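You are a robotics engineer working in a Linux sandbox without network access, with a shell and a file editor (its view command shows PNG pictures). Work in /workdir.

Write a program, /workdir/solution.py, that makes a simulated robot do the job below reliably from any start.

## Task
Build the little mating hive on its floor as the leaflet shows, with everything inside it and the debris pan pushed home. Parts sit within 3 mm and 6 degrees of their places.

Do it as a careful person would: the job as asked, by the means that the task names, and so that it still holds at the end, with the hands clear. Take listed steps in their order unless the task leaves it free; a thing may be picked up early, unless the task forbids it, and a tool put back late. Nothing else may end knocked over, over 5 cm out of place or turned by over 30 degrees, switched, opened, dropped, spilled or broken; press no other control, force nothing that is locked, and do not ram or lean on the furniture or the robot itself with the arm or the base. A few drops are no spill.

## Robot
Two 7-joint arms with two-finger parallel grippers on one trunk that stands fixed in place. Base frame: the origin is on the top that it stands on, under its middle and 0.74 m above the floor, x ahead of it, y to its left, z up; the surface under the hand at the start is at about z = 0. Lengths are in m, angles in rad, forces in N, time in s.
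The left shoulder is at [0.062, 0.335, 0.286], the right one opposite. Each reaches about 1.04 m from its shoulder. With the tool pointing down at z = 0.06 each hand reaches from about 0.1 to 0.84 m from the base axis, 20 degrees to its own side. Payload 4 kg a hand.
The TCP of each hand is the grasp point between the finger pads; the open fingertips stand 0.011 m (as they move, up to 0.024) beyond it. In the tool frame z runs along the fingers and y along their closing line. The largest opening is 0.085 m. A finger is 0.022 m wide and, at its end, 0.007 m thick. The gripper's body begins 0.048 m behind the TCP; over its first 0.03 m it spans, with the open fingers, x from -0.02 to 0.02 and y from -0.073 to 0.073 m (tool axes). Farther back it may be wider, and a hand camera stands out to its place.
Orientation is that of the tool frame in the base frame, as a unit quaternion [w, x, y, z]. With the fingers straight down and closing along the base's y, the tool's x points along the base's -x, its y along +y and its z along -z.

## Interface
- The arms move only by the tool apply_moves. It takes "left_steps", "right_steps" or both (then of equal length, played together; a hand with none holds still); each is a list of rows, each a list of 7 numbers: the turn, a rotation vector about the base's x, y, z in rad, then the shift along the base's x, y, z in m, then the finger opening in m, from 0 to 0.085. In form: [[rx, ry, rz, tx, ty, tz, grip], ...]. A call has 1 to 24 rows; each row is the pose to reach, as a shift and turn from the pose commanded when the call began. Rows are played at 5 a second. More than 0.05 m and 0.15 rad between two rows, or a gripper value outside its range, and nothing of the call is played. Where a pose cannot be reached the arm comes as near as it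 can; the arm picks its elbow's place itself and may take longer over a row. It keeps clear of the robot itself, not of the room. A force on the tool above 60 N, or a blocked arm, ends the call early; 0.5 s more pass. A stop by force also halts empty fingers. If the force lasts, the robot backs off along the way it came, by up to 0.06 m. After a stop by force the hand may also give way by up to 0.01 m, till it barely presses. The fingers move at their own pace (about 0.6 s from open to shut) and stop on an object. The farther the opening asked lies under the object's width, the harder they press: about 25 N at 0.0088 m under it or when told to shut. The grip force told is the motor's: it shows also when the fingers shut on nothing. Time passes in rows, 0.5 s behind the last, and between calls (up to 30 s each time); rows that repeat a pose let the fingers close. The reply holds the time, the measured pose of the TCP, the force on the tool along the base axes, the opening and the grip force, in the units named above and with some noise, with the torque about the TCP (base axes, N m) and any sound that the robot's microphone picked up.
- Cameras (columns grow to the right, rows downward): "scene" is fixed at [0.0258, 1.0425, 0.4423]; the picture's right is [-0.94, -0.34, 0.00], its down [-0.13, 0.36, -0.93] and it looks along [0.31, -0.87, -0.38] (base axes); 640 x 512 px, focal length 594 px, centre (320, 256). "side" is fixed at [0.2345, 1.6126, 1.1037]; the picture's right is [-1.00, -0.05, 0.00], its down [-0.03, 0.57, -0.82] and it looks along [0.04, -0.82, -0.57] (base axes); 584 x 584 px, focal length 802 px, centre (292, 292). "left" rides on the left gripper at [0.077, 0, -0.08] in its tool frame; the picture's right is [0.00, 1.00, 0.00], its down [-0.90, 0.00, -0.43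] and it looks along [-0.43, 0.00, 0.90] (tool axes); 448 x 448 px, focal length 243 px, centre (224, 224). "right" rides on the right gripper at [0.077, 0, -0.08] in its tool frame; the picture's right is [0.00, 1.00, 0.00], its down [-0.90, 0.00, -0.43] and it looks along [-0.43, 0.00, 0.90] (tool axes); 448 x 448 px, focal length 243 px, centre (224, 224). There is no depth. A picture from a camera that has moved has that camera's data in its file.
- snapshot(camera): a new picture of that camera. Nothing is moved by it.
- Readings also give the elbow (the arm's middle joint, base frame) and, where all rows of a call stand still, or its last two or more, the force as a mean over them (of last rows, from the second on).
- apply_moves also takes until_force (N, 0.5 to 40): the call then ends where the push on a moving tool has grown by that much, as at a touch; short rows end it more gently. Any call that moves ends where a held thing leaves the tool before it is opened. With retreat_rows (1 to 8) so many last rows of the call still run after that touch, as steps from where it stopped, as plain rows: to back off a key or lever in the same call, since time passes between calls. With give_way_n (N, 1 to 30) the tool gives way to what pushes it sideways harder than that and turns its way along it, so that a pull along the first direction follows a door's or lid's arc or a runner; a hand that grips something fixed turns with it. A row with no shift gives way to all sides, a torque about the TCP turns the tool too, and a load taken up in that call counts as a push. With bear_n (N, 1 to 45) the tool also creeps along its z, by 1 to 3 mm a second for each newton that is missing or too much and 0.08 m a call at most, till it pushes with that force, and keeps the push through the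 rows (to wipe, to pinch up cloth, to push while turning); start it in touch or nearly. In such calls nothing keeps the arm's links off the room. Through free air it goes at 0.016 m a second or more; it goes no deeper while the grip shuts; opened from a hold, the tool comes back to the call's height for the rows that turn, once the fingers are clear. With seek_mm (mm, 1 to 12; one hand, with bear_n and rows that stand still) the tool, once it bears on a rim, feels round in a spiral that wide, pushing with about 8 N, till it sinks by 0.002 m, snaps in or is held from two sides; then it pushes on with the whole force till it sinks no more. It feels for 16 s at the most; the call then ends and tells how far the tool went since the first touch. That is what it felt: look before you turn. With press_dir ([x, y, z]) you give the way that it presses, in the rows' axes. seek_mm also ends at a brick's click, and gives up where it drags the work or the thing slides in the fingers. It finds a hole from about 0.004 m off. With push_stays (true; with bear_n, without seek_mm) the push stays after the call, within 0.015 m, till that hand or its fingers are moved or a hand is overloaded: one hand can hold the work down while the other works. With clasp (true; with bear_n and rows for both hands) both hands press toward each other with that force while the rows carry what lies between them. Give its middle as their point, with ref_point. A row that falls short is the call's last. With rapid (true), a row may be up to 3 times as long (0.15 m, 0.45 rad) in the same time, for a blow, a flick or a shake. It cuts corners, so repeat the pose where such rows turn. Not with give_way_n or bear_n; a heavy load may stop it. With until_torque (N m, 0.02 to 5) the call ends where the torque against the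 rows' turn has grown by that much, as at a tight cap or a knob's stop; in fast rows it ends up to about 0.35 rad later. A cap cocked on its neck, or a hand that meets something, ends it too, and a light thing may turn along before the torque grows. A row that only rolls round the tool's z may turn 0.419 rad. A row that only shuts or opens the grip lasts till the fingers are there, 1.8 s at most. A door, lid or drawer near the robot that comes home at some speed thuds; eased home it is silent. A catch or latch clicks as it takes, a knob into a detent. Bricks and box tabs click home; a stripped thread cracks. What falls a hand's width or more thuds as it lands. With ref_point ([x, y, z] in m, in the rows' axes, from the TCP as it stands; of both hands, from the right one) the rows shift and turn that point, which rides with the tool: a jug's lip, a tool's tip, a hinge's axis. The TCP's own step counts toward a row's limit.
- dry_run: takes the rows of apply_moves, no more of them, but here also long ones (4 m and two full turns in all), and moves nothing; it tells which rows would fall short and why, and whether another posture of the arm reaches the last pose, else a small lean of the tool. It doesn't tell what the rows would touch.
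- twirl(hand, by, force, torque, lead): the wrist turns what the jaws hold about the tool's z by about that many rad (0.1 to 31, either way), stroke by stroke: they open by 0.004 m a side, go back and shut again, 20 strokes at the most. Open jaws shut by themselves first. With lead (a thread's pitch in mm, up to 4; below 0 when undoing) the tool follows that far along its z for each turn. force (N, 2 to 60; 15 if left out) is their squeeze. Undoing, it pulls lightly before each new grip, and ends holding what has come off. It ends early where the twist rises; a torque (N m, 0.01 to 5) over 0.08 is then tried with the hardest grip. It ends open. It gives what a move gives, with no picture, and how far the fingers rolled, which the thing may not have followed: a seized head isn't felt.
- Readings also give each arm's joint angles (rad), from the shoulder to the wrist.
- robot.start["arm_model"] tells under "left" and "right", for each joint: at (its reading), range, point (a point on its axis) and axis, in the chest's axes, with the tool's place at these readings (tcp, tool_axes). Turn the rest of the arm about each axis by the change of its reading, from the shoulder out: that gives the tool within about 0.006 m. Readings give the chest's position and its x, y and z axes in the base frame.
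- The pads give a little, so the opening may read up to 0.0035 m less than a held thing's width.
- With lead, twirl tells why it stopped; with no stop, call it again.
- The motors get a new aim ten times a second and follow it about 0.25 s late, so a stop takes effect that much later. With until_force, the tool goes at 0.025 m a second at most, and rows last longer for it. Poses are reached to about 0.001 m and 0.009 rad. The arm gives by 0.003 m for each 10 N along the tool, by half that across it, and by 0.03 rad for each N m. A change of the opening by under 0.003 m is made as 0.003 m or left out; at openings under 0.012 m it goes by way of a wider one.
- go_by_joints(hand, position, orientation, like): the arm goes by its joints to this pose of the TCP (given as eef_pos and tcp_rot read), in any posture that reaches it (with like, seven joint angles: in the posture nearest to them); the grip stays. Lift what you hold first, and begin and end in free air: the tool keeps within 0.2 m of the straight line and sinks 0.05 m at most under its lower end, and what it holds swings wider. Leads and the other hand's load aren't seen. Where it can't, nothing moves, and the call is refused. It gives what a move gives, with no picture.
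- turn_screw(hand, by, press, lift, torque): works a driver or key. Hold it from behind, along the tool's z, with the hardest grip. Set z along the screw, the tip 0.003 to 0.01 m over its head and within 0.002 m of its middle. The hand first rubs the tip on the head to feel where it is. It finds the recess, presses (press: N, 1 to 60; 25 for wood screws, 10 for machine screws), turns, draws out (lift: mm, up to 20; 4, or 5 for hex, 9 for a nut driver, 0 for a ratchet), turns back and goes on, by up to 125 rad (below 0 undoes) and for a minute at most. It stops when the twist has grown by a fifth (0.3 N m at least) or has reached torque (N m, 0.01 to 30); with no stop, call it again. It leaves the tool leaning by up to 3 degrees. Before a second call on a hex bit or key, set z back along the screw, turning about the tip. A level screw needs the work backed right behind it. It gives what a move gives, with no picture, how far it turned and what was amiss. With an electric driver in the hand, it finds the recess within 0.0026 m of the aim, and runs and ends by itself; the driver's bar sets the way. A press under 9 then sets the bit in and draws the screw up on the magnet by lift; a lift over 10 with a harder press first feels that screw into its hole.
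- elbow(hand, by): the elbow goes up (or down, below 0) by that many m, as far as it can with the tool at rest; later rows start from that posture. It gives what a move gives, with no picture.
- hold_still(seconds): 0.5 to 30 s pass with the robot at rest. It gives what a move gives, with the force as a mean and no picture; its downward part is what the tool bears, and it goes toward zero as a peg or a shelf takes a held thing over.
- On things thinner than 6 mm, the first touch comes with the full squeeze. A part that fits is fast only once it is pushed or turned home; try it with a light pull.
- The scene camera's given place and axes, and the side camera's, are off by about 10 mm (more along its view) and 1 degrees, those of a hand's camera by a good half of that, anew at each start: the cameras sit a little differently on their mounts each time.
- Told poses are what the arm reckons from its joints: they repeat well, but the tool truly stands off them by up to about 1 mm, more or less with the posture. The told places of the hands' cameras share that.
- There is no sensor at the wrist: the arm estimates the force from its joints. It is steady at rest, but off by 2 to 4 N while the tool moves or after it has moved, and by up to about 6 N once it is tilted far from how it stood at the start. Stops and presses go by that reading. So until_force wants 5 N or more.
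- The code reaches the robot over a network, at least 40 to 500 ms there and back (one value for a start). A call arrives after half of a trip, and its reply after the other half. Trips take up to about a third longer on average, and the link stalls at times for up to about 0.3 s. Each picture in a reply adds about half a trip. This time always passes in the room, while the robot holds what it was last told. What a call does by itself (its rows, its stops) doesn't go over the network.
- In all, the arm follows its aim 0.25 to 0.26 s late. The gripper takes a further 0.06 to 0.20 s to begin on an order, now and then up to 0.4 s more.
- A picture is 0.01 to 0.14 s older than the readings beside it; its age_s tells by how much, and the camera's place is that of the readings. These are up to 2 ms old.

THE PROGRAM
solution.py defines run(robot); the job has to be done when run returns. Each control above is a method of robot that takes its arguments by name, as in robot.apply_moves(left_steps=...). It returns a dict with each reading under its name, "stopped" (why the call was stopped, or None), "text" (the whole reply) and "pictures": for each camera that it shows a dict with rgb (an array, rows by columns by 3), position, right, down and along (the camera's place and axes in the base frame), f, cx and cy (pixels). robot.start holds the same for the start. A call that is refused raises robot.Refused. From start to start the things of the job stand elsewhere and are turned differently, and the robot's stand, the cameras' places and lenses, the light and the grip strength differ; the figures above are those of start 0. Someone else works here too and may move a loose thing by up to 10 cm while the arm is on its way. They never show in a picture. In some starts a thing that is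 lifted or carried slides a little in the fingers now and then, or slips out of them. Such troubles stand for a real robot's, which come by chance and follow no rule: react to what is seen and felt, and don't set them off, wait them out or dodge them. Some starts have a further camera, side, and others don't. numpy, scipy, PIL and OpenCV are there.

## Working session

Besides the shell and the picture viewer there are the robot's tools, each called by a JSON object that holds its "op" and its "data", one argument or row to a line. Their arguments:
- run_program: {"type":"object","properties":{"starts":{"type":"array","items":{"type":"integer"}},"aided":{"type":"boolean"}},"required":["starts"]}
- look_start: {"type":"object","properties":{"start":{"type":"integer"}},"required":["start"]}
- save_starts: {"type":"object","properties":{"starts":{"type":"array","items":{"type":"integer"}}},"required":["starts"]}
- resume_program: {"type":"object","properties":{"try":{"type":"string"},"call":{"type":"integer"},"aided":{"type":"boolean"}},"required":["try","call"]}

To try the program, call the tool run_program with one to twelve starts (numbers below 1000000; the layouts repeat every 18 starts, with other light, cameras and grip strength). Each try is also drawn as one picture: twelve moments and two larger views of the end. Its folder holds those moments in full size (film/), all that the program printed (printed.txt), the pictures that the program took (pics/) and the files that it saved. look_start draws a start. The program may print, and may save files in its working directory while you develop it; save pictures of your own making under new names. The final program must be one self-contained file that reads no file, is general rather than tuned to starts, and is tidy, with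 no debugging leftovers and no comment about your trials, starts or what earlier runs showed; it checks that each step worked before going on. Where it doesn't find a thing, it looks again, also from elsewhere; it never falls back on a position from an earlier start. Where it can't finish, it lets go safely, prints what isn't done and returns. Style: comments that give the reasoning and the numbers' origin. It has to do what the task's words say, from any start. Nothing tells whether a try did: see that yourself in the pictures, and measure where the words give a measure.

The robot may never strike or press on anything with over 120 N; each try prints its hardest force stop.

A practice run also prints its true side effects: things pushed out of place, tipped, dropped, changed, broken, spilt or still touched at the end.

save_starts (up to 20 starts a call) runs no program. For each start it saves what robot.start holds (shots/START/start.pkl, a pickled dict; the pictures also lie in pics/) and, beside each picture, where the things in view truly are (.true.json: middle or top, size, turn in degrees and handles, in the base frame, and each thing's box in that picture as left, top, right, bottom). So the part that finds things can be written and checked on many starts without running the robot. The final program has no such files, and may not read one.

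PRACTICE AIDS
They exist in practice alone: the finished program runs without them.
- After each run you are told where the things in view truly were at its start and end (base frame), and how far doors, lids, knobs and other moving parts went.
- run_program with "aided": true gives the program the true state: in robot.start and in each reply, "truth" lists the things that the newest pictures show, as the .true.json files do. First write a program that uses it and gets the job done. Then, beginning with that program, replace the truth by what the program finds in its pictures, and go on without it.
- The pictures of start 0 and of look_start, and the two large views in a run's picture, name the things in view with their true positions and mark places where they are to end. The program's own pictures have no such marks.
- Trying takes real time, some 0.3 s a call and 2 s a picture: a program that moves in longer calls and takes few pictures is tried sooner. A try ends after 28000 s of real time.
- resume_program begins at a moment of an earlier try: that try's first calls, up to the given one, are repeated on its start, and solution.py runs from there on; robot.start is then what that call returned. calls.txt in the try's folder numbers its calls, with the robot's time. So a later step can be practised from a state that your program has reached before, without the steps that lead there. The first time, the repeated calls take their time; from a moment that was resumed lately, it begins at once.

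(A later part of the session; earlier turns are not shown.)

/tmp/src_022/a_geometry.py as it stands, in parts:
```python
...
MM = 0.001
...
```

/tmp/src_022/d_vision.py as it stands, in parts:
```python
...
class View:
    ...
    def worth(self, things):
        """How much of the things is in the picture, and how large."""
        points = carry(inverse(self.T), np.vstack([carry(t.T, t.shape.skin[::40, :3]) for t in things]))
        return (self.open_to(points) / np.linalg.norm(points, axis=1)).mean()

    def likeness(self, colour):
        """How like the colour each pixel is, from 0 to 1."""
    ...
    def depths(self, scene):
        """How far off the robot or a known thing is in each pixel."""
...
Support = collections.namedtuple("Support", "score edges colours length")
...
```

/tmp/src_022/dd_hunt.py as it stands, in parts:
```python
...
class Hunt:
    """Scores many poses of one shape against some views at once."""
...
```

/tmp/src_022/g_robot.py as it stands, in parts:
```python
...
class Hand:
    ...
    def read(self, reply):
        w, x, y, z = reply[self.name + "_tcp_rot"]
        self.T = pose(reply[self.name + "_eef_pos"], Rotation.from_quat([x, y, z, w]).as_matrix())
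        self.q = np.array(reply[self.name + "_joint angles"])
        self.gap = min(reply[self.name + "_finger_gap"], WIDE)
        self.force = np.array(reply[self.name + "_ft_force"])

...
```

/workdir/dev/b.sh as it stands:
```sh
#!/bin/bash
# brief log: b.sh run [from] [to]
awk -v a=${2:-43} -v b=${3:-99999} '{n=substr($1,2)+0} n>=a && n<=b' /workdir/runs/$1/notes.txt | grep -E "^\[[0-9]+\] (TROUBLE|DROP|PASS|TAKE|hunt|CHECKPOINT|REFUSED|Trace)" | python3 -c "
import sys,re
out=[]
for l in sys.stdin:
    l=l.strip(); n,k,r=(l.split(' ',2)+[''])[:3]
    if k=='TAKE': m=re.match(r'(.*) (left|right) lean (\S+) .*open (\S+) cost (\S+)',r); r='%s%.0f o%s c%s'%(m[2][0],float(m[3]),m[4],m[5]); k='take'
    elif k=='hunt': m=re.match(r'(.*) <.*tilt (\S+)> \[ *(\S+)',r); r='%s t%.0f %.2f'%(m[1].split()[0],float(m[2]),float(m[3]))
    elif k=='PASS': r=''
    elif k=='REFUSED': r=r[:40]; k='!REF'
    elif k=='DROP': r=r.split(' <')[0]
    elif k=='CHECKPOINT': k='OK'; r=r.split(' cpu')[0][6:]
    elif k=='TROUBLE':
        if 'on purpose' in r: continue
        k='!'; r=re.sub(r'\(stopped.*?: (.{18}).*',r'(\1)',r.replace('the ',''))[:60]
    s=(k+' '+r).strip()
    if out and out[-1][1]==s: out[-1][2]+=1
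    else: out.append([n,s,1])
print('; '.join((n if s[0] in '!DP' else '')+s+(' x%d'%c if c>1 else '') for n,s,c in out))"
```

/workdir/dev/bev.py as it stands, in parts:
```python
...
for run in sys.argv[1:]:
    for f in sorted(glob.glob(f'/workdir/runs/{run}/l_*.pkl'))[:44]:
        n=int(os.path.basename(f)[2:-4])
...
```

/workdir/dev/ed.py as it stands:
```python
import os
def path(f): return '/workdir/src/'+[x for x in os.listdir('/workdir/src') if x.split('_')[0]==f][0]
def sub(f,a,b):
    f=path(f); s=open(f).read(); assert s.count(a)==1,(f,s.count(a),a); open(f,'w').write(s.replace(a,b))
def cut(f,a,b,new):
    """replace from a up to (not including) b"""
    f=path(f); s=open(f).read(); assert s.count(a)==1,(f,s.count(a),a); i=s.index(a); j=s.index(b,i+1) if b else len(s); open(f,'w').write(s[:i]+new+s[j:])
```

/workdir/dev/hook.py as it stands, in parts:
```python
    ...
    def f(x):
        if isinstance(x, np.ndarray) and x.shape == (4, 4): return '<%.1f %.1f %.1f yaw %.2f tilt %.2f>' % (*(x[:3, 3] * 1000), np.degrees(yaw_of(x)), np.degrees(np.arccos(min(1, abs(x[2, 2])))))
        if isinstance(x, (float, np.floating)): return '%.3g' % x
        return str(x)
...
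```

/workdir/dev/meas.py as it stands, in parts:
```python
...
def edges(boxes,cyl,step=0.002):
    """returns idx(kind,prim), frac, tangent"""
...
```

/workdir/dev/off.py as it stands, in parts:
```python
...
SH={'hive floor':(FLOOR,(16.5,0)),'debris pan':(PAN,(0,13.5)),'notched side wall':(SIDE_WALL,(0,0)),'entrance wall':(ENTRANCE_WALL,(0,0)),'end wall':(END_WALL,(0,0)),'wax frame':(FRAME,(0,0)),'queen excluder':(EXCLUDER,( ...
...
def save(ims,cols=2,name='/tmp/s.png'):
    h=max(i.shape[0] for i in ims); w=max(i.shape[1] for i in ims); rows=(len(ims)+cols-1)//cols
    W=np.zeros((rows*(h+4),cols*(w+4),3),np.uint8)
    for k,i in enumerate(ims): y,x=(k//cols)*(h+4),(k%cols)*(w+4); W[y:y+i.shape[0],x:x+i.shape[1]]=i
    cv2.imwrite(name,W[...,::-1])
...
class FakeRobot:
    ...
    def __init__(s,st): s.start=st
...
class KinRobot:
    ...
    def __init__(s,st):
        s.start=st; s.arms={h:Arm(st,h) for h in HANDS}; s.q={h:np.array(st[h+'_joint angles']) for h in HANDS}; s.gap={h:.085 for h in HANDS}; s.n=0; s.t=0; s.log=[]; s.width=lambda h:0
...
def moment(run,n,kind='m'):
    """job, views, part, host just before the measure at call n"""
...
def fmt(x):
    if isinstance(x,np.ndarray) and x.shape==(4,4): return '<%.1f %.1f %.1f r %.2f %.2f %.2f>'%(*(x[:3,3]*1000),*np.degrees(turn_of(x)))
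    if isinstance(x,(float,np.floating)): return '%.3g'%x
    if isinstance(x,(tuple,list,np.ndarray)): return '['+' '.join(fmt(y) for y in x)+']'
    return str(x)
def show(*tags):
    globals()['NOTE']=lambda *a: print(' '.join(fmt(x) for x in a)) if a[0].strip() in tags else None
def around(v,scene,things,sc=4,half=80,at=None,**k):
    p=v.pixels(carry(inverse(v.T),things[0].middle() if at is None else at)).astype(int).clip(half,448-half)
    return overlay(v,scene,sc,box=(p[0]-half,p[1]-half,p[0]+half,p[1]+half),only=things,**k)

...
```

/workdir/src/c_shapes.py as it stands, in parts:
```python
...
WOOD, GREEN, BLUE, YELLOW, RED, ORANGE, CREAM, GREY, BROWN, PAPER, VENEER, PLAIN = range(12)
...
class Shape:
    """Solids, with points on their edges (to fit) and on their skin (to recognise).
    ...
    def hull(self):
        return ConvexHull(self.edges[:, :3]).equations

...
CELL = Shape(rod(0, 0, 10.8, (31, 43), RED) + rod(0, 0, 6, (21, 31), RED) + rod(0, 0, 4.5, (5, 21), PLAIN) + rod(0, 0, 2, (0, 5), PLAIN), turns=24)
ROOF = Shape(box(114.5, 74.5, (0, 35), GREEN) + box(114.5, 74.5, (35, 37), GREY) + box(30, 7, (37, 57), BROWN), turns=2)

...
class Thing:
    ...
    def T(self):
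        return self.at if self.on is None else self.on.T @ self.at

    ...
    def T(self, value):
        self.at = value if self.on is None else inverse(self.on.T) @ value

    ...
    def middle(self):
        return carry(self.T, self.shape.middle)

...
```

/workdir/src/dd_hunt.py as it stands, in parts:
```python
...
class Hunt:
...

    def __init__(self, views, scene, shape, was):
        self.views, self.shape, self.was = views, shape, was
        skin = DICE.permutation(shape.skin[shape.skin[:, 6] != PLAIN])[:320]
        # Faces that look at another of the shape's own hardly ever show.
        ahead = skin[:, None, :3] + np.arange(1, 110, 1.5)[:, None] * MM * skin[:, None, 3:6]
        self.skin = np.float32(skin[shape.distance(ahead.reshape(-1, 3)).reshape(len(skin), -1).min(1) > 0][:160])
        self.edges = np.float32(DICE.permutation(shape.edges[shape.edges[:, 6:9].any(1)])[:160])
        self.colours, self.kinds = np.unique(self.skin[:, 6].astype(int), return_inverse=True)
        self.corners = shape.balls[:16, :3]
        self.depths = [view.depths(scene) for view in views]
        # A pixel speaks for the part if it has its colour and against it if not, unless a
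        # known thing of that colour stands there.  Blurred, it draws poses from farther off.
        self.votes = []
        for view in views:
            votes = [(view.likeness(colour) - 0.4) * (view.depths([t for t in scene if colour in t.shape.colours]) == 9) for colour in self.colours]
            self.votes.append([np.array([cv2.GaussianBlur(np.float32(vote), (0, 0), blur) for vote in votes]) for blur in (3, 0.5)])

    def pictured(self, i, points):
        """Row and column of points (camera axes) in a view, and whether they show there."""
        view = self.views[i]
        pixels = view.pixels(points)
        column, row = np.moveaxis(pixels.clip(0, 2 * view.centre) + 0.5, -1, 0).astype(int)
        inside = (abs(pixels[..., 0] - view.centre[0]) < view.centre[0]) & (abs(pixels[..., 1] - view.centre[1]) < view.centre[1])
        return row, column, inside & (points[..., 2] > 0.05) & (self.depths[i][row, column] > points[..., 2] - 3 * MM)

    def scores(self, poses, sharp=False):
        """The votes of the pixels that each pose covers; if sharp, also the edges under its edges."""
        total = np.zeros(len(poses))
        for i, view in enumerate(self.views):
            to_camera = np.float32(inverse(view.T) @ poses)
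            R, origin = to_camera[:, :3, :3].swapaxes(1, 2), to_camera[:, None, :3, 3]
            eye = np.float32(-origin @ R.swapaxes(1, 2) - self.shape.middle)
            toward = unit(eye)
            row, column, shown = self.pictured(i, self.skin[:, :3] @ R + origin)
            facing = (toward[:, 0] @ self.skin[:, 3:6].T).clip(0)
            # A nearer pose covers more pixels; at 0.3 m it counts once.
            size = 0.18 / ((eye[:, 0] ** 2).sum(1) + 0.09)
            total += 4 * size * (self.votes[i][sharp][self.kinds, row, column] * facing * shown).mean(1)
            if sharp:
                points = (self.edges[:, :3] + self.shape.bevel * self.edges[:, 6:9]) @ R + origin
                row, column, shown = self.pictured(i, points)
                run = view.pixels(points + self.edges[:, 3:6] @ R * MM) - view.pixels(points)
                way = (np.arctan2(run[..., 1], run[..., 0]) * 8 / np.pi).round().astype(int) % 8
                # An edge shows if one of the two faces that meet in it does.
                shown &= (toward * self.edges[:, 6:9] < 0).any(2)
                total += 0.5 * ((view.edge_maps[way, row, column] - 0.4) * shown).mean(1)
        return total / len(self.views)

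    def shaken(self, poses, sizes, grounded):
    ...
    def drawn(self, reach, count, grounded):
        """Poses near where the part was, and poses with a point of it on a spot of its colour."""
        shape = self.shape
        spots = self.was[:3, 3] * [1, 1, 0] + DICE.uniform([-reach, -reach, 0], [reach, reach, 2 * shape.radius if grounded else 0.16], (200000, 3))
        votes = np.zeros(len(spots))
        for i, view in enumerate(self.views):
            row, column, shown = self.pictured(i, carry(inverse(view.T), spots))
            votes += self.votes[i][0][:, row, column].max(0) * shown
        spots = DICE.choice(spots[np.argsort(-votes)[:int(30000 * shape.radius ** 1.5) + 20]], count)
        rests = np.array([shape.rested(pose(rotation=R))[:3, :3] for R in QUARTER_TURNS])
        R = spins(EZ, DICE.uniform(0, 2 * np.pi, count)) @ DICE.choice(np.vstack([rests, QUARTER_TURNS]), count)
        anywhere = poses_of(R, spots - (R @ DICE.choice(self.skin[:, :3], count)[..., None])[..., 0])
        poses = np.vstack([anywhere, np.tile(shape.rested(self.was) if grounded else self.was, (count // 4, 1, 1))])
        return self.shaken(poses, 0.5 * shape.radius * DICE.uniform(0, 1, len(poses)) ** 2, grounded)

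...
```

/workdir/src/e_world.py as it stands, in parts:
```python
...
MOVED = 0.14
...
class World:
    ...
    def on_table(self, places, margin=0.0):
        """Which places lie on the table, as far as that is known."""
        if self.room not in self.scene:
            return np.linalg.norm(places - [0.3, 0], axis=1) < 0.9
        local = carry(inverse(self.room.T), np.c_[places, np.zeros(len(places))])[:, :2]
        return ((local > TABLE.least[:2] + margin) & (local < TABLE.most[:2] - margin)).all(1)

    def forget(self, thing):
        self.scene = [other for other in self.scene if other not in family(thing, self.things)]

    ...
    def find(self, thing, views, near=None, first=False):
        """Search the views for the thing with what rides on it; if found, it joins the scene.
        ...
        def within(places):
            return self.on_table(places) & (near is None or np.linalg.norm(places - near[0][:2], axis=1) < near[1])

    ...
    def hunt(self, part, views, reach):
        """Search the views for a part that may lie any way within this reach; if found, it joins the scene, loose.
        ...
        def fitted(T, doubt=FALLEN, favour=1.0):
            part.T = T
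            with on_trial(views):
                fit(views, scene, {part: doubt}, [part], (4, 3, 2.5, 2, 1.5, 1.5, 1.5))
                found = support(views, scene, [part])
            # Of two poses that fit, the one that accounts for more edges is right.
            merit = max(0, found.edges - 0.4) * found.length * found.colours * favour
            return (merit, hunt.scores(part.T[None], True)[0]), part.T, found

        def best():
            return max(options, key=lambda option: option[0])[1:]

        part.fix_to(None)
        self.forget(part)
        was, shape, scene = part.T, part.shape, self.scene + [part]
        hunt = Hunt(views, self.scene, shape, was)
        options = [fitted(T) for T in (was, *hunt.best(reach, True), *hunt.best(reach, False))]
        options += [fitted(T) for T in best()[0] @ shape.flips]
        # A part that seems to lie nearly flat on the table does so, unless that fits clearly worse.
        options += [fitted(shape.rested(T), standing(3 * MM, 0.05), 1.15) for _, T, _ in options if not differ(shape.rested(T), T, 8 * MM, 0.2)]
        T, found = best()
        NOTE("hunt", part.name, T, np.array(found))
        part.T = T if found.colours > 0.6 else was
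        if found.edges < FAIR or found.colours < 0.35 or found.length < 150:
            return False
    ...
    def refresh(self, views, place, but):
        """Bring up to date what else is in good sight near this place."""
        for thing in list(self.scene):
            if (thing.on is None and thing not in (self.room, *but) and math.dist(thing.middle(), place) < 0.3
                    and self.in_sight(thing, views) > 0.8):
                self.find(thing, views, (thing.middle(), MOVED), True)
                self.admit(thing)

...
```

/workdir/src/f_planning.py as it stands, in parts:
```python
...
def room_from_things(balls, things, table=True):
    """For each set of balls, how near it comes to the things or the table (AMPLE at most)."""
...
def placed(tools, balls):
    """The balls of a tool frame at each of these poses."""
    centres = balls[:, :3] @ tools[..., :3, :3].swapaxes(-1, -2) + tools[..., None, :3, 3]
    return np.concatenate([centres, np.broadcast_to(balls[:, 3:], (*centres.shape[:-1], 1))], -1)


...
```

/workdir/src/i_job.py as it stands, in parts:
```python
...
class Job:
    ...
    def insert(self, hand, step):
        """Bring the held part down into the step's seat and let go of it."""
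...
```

View /tmp/s.png

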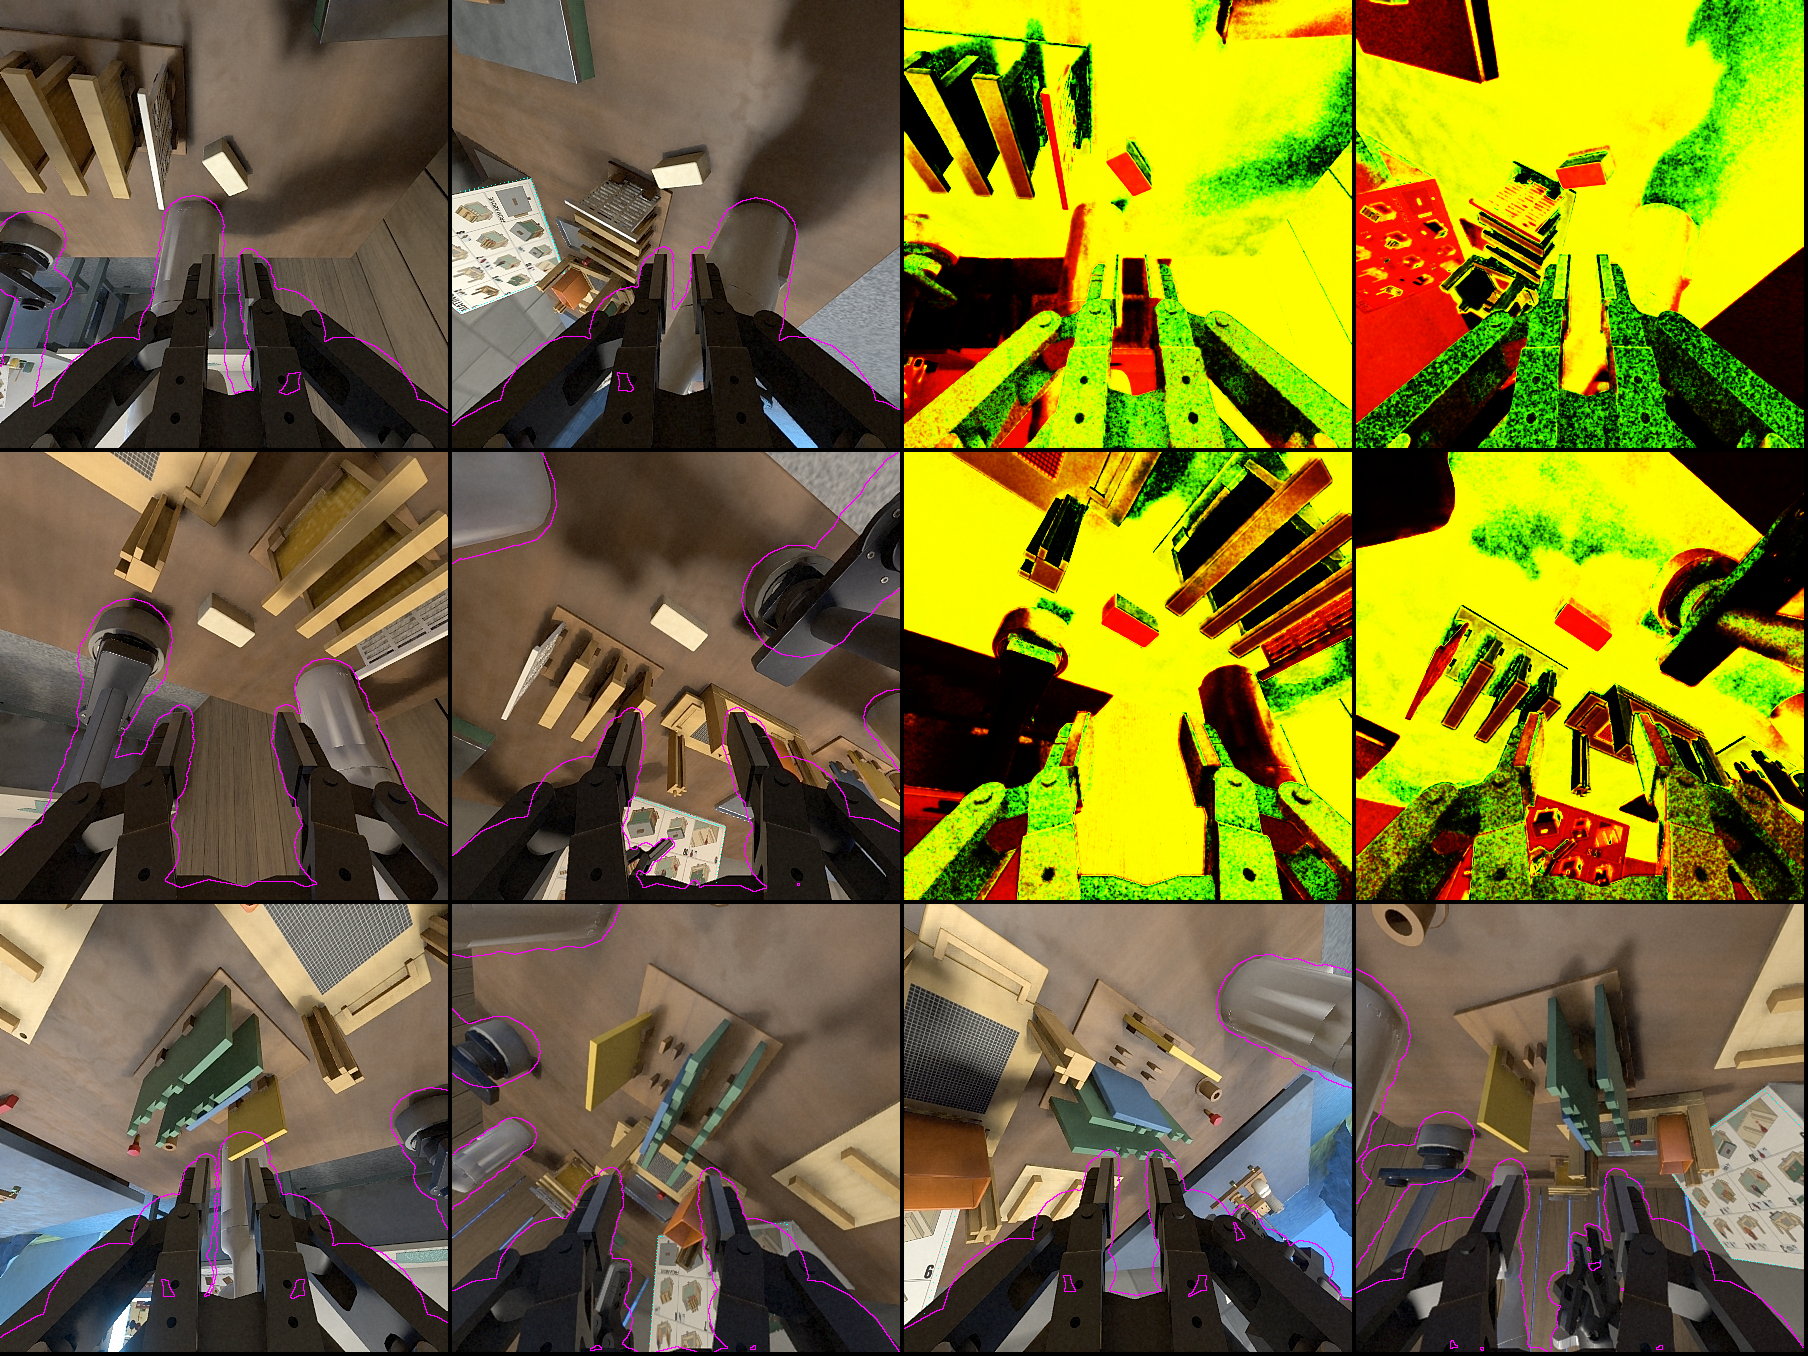

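```bash
cd /workdir; python3 - <<'E'
import sys; sys.path.insert(0,'dev')
from ed import *
sub('dd','''    def __init__(self, views, scene, shape, was):
        self.views, self.shape, self.was = views, shape, was
''','''    def __init__(self, views, scene, shape, was, within):
        self.views, self.shape, self.was, self.within = views, shape, was, within
''')
sub('dd','''        # known thing of that colour stands there.  Blurred, it draws poses from farther off.
        self.votes = []
        for view in views:
            votes = [(view.likeness(colour) - 0.4) * (view.depths([t for t in scene if colour in t.shape.colours]) == 9) for colour in self.colours]
''','''        # known thing of that colour stands there or the table has it too.  Blurred, it draws poses from farther off.
        self.votes = []
        for view in views:
            votes = [(view.likeness(colour) * (1 - 0.7 * view.likeness(VENEER)) - 0.4)
                     * (view.depths([t for t in scene if colour in t.shape.colours]) == 9) for colour in self.colours]
''')
sub('dd','''        votes = np.zeros(len(spots))
''','''        votes = 9.0 * self.within(spots[:, :2])
''')
sub('dd','''        return total / len(self.views)
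''','''        return total / len(self.views) + self.within((poses[:, :3, :3] @ self.shape.middle + poses[:, :3, 3])[:, :2])
''')
sub('e','''        hunt = Hunt(views, self.scene, shape, was)
''','''        hunt = Hunt(views, self.scene, shape, was, lambda places: self.on_table(places, -0.02))
''')
E
cat > /tmp/h2.py <<'E'
exec(open('/workdir/dev/off.py').read())
NAMES={v[0]:k for k,v in SH.items()}
ims=[]; last=[]
def NOTE(*a):
    if a[0]=='hunt': last[:]=a
for s,n,reach in eval(sys.argv[1]):
    job,V,part,_=moment(s if isinstance(s,str) else f'022_start{s}',n,'h'); W=job.world; t0=time.time()
    if reach>.1: W.forget(part); W.refresh(V,part.middle(),[])
    t1=time.time(); ok=W.hunt(part,V,reach); part.T=last[2]
    tr=[t for v in V for t in v.truth or [] if t['name']==NAMES[part.shape]]; tr=min(tr,key=lambda t:math.dist(t['centre'],part.middle())) if tr else None
    print(s,n,part.name,ok,'%.0f+%.0fs'%(t1-t0,time.time()-t1),fmt(last[3]),tr and 'err %.1f tilt %s %d'%(1000*math.dist(tr['centre'],part.middle()),tr['tilt'],round(np.degrees(np.arccos(part.T[2,2].clip(-1,1))))),flush=True)
    if len(sys.argv)>2:
      for v in sorted(V,key=lambda v:-v.worth([part]))[:3]: ims.append(around(v,W.scene+[part],[part],3,50 if part.shape.radius<.05 else 100,mask=False)); ims[-1]=cv2.resize(ims[-1],(300,300),interpolation=cv2.INTER_AREA)
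if ims: save(ims,6,sys.argv[2])
E
python3 /tmp/h2.py "[(0,211,.24),(1,167,.24),(0,316,.24),(2,386,.24),(2,400,.06),(2,505,.06)]" /tmp/s.png 2>&1 | tail -8 & python3 /tmp/h.py "range(23)" 2>&1 | tail -24; wait
```

```text
0 211 candy True 0+6s [0.787 0.787 0.904 974] err 1.2 tilt 0 0
1 167 candy True 0+6s [0.691 0.691 0.874 1.01e+03] err 1.9 tilt 0 180
0 316 end wall True 3+6s [0.505 0.505 0.775 572] err 295.6 tilt 9 89
2 386 queen cell False 1+9s [0.495 0.495 0.923 1.01e+03] err 1.3 tilt 95 98
2 400 queen cell True 0+12s [0.568 0.568 0.948 1.18e+03] err 0.8 tilt 95 94
2 505 queen cell True 0+12s [0.593 0.593 0.984 1.5e+03] err 0.9 tilt 76 76
0 feeder True 9s [0.754 0.754 0.977 1.57e+03] err 0.4 tilt 90 90
1 end wall True 8s [0.812 0.812 0.977 1.42e+03] err 0.4 tilt 90 90
2 candy True 7s [0.764 0.764 0.996 1.34e+03] err 1.2 tilt 0 178
3 queen cell True 10s [0.745 0.745 0.955 1.06e+03] err 0.8 tilt 0 0
4 crown board True 10s [0.816 0.816 0.921 5.36e+03] err 0.7 tilt 0 0
5 roof False 8s [0.072 0.072 0.822 2.76e+03] err 37.3 tilt 20 19
6 debris pan True 12s [0.757 0.757 0.98 4.98e+03] err 0.6 tilt 11 11
7 feeder True 11s [0.787 0.787 0.994 1.76e+03] err 2.4 tilt 90 90
8 end wall True 8s [0.87 0.87 0.941 1.65e+03] err 2.1 tilt 6 6
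9 side wall True 10s [0.786 0.786 0.794 2.72e+03] err 1.9 tilt 0 0
10 excluder True 8s [0.766 0.766 0.896 2.5e+03] err 1.1 tilt 90 90
11 entrance block True 5s [0.74 0.74 0.991 786] err 0.2 tilt 90 90
12 candy True 6s [0.767 0.767 0.972 1.34e+03] err 1.2 tilt 0 180
13 crown board True 9s [0.792 0.792 0.92 4.97e+03] err 0.3 tilt 0 0
14 roof True 8s [0.805 0.805 0.981 3.42e+03] err 2.1 tilt 0 0
15 feeder True 11s [0.832 0.832 0.948 2.94e+03] err 1.1 tilt 0 0
16 end wall True 9s [0.892 0.892 0.895 1.24e+03] err 1.3 tilt 0 0
17 entrance wall True 11s [0.838 0.838 0.984 1.73e+03] err 1.4 tilt 115 115
18 excluder True 8s [0.772 0.772 0.944 1.99e+03] err 2.2 tilt 44 44
19 entrance block True 5s [0.85 0.85 0.971 686] err 0.4 tilt 90 90
20 frame True 9s [0.836 0.836 0.984 2.02e+03] err 1.2 tilt 19 19
21 crown board True 10s [0.819 0.819 0.77 5.19e+03] err 1.6 tilt 9 9
22 roof True 9s [0.82 0.82 0.909 2.93e+03] err 1.1 tilt 0 0
```

View /tmp/s.png

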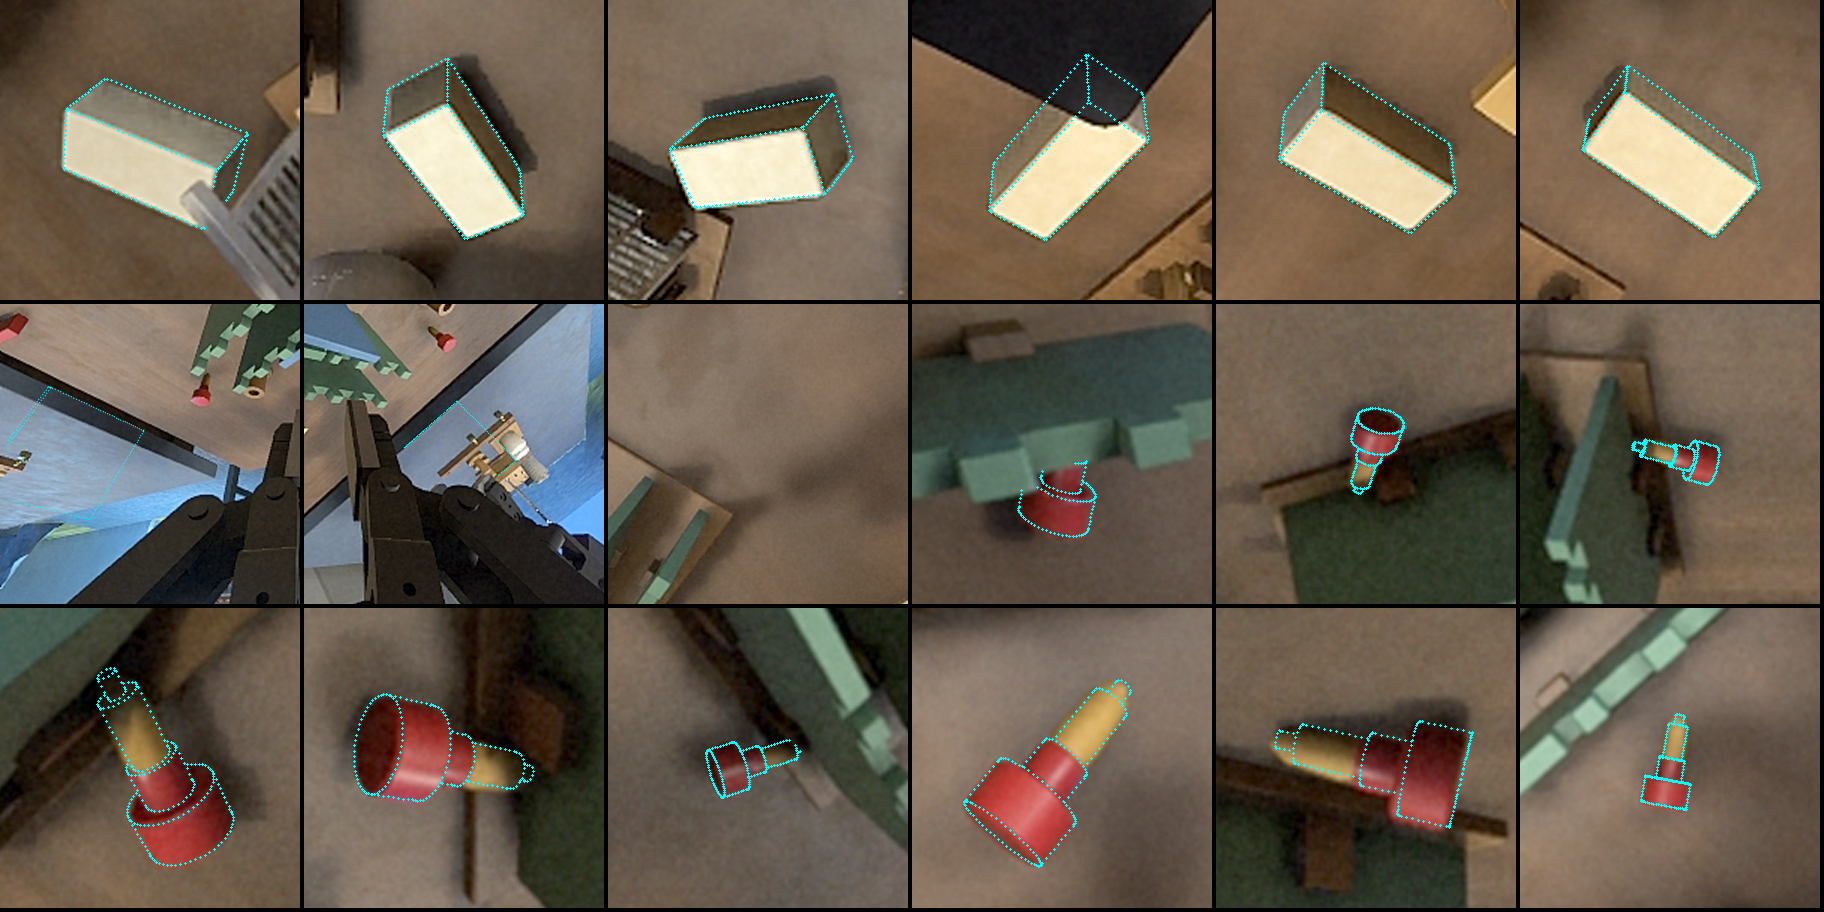

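```bash
cd /workdir; python3 - <<'E'
import sys; sys.path.insert(0,'dev')
from ed import *
sub('dd','''    def __init__(self, views, scene, shape, was, within):
        self.views, self.shape, self.was, self.within = views, shape, was, within
''','''    def __init__(self, views, scene, shape, was, table):
        self.views, self.shape, self.was = views, shape, was
''')
cut('dd','''        # A pixel speaks for the part''','''    def pictured''','''        # A pixel speaks for the part if it has its colour and against it if not.  Its colour counts for little
        # if the table has it too, and for nothing past the table's edge or where a known thing of that colour stands.
        self.votes = []
        for view in views:
            own, most = 1 - 0.7 * view.likeness(VENEER), view.depths([table]) < 9
            votes = [np.minimum(view.likeness(colour) * own - 0.4, most) * (view.depths([t for t in scene if colour in t.shape.colours]) == 9)
                     for colour in self.colours]
            # Blurred, the votes draw poses from farther off.
            self.votes.append([np.array([cv2.GaussianBlur(np.float32(vote), (0, 0), blur) for vote in votes]) for blur in (3, 0.5)])

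''')
sub('dd','''        votes = 9.0 * self.within(spots[:, :2])
''','''        votes = np.zeros(len(spots))
''')
sub('dd''',''' + self.within((poses[:, :3, :3] @ self.shape.middle + poses[:, :3, 3])[:, :2])
''','''
''')
sub('e','''was, lambda places: self.on_table(places, -0.02))''','''was, self.table)''')
sub('e','''            # Of two poses that fit, the one that accounts for more edges is right.
            merit = max(0, found.edges - 0.4) * found.length * found.colours * favour
''','''            # Nothing floats.  Of two poses that fit, the one that accounts for more edges is right.
            if room_from_things(placed(part.T, shape.skin[:, :4] * [1, 1, 1, 0]), self.scene) > 8 * MM:
                found = Support(0, 0, 0, 0)
            merit = max(0, found.edges - 0.4) * found.length * found.colours * favour
''')
sub('c','''ConvexHull(self.edges[:, :3]).equations''','''ConvexHull(np.vstack([self.edges[:, :3], self.skin[:, :3]])).equations''')
sub('c','''ROOF = Shape(''','''# Its wax tip is smooth.
CELL.edges = CELL.edges[CELL.edges[:, 2] > 20 * MM]
ROOF = Shape(''')
E
python3 /tmp/h2.py "[(0,316,.24),(0,319,.24),(2,386,.24),(2,505,.06)]" /tmp/s.png 2>&1 | tail -8 & python3 /tmp/h.py "[1,3,5,8]" /tmp/s2.png 2>&1 | tail -24; wait; python3 -c "
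import cv2,numpy as np
cv2.imwrite('/tmp/s.png',np.vstack([cv2.imread('/tmp/s.png'),cv2.imread('/tmp/s2.png')]))"
```

```text
1 end wall True 8s [0.813 0.813 0.977 1.42e+03] err 0.4 tilt 90 90
3 queen cell True 11s [0.77 0.77 0.954 936] err 0.8 tilt 0 0
5 roof True 9s [0.767 0.767 0.939 3.11e+03] err 1.3 tilt 20 20
8 end wall True 8s [0.87 0.87 0.941 1.65e+03] err 2.1 tilt 6 6
0 316 end wall True 2+6s [0.766 0.766 0.851 876] err 4.7 tilt 9 9
0 319 end wall True 4+8s [0.891 0.891 0.948 794] err 0.7 tilt 9 9
2 386 queen cell True 1+9s [0.529 0.529 0.918 904] err 1.6 tilt 95 100
2 505 queen cell True 0+13s [0.642 0.642 0.984 1.26e+03] err 0.8 tilt 76 76
```

View /tmp/s.png

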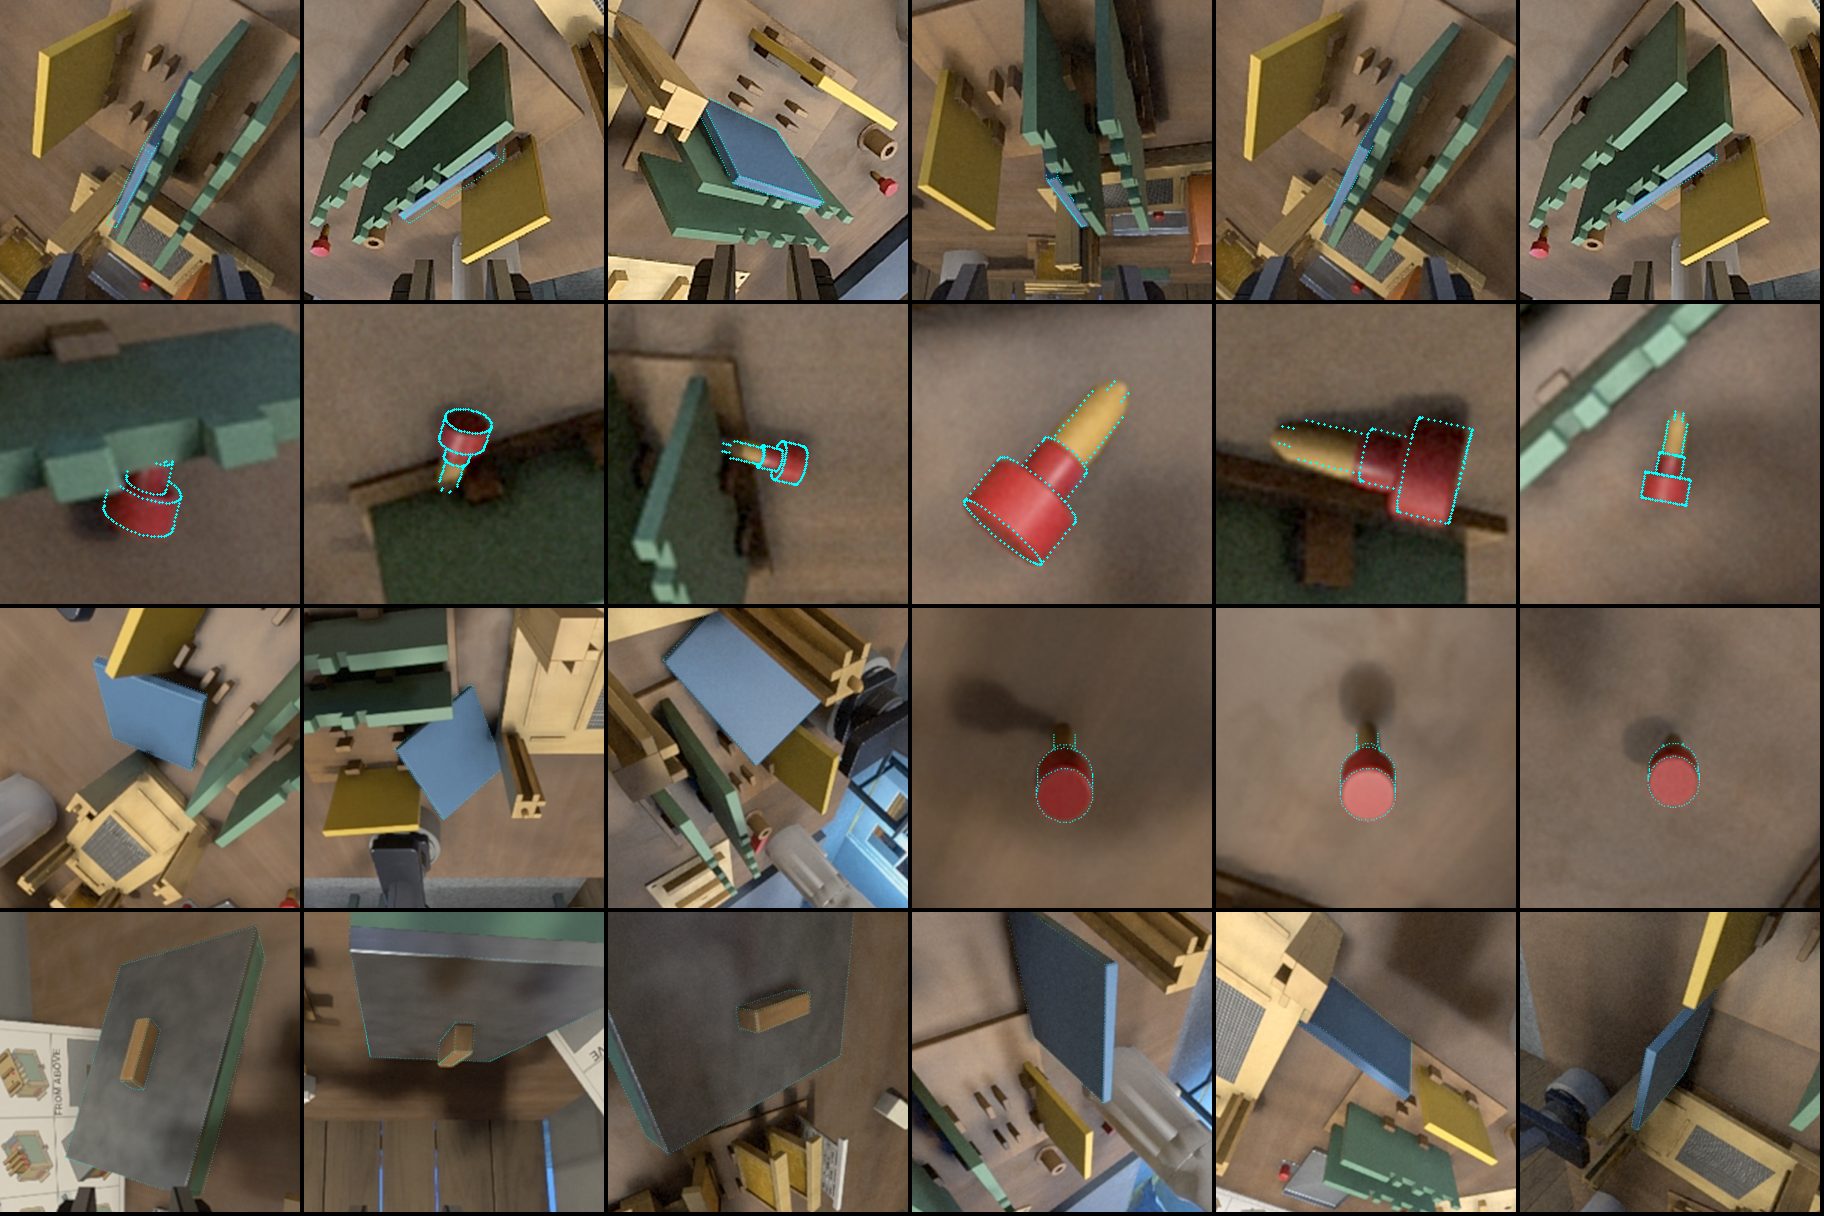

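```bash
cd /workdir; cat > /tmp/a.py <<'E'
exec(open('/workdir/dev/off.py').read())
show('confirm'); ims=[]
for run,n in ('022_start2',376),('022_start2',407),('022_start2',441):
    ls=sorted(int(f.split('_')[-1][:-4]) for f in glob.glob(f'/workdir/runs/{run}/l_*.pkl')); n=max(k for k in ls if k<=n)
    job,V,part,_=moment(run,n,'l'); W=job.world; print(n,fmt(part.T))
    ims.append(around(V[0],W.scene,[part],4,50))
    print(W.find(part,V,(part.middle(),MOVED),True))
    ims.append(around(V[0],W.scene,[part],4,50))
save(ims,6)
E
python3 /tmp/a.py 2>&1 | cut -c1-120 | grep -v "\[0\.[012][0-9]* 0\.[012]" | tail -30; dev/b.sh 022_start13; dev/b.sh 022_start5;  dev/b.sh 022_start6
```

```text
375 <434.7 391.3 -0.2 r -0.02 -0.05 4.71>
confirm queen cell <434.7 391.3 -0.2 r -0.02 -0.05 4.71> [0 0 0.0345 204]
confirm queen cell <363.3 311.2 0.0 r -0.00 -0.00 69.60> [0.414 0.414 0.76 254]
confirm queen cell <353.6 336.8 3.0 r 72.13 49.38 -92.32> [0.35 0.35 0.83 338]
confirm queen cell <326.2 278.4 3.0 r -34.29 70.42 43.89> [0.412 0.412 0.78 288]
confirm queen cell <326.2 278.4 3.0 r -34.29 70.42 43.89> [0.413 0.413 0.78 288]
False
406 <316.0 318.9 14.5 r 61.34 72.15 15.25>
confirm queen cell <316.9 317.5 14.5 r 62.13 71.41 14.25> [0.472 0.472 0.993 334]
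confirm queen cell <344.6 298.3 -0.0 r -0.00 -0.00 70.38> [0.32 0.32 0.899 158]
confirm queen cell <326.6 275.0 3.0 r -36.29 69.73 46.45> [0.348 0.348 0.897 284]
True
440 <315.9 318.2 15.2 r 114.73 -21.55 100.12>
confirm queen cell <316.3 317.3 15.2 r 114.44 -22.07 99.78> [0.48 0.48 0.992 330]
confirm queen cell <343.7 299.0 0.0 r 0.00 -0.00 80.69> [0.313 0.313 0.833 158]
confirm queen cell <326.9 274.6 3.0 r -37.04 69.47 47.41> [0.35 0.35 0.895 284]
True
OK; take l0 o49 c0.0717; take r0 o32 c0.0761; OK side wall; take r0 o32 c0.279; [136]!REF go_by_joints it found no way there; noth; OK side wall; take r12 o42 c0.748; [184]DROP frame; hunt frame t78 0.69; hunt frame t78 0.65; hunt frame t19 0.78; take r48 o42 c3.72; OK frame; take r45 o26 c17.5; [265]PASS; OK frame; take r0 o30 c6.87; [334]! jaws missed excluder; take r0 o30 c7.38; [346]! jaws missed excluder; take r0 o30 c7.73; [352]! frame rack isn't where it was; hunt frame t20 0.76; take r0 o30 c7.84; [374]! jaws missed excluder; take r0 o30 c8.44; [380]! excluder has moved; take r0 o30 c8.73; [396]DROP excluder; hunt excluder t90 0.43; hunt excluder t89 0.46; hunt excluder t90 0.53; hunt excluder t89 0.43 x2; hunt excluder t90 0.43; hunt excluder t25 0.48; hunt excluder t25 0.56; hunt excluder t26 0.58; [448]! no hand can bring excluder to its place x8; take r0 o36 c2.49; [465]DROP entrance block; hunt entrance t84 0.81; hunt entrance t83 0.83; take r84 o64 c10.7; [504]PASS; OK entrance block
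OK; take l0 o32 c0.308; OK side wall; take r0 o32 c0.316; OK side wall; take r12 o30 c0.985; [157]DROP excluder; hunt excluder t89 0.82; hunt excluder t89 0.79; take r90 o32 c14.5; [193]PASS; [194]!REF go_by_joints it found no way there; noth; [194]! robot refused a move (it found no way there; nothing moved); [194]PASS; OK excluder; take l12 o36 c1.74; [266]DROP entrance block; hunt entrance t90 0.81; hunt entrance t90 0.83; take r72 o74 c13.3; [303]PASS; [303]!REF go_by_joints it found no way there; noth; [303]! robot refused a move (it found no way there; nothing moved); [303]PASS; OK entrance block; take l0 o42 c2.3; [391]DROP frame; [405]! frame rack isn't where it was; hunt frame t80 0.77; hunt frame t66 0.21; take l90 o30 c14.5; [428]PASS; OK frame; take l0 o42 c2.33; [490]! frame rack isn't where it was; hunt frame t33 0.58; take r90 o32 c18.1; [511]! frame has moved; take l0 o42 c1.5; [519]! frame has moved; take l90 o32 c23.9; [526]! frame isn't where it was; hunt frame t23 0.69; hunt frame t19 0.83; take r45 o26 c19.6; [559]PASS; OK frame
OK; take r0 o49 c0.075; take l24 o69 c3.08; [88]DROP feeder; hunt feeder t0 0.87; hunt feeder t0 0.88; take l12 o69 c0.682; OK feeder; take l0 o32 c0.198; [172]DROP side wall; hunt side t90 0.84; hunt side t90 0.82; take l90 o36.3 c14.3; [206]PASS; OK side wall; take l12 o32 c0.81; [280]DROP side wall; hunt side t0 0.77; hunt side t0 0.78; take l0 o32 c0.758; OK side wall; take l12 o32 c1.49; [359]DROP entrance wall; hunt entrance t62 0.93; hunt entrance t62 0.90; take l135 o32 c17.7; [393]PASS; [397]!REF go_by_joints it found no way there; noth; [397]! robot refused a move (it found no way there; nothing moved); [397]PASS; [402]!REF go_by_joints it found no way there; noth; [402]! robot refused a move (it found no way there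; nothing moved); [402]PASS; [402]!REF go_by_joints it found no way there; noth; [402]! robot refused a move (it found no way there; nothing moved); [402]PASS; [402]!REF go_by_joints it found no way there; noth; [402]! robot refused a move (it found no way there; nothing moved); [402]PASS; [407]!REF go_by_joints it found no way there; noth; [407]! robot refused a move (it found no way there; nothing moved); [407]PASS; [416]!REF go_by_joints it found no way there; noth; [416]! robot refused a move (it found no way there; nothing moved); [416]PASS; [417]!REF go_by_joints it found no way there; noth; [417]! robot refused a move (it found no way there; nothing moved); [417]PASS; OK entrance wall; take l0 o32 c1.87; [495]DROP end wall; hunt end t6 0.79; hunt end t6 0.82; take l0 o32 c2.42; OK end wall
```

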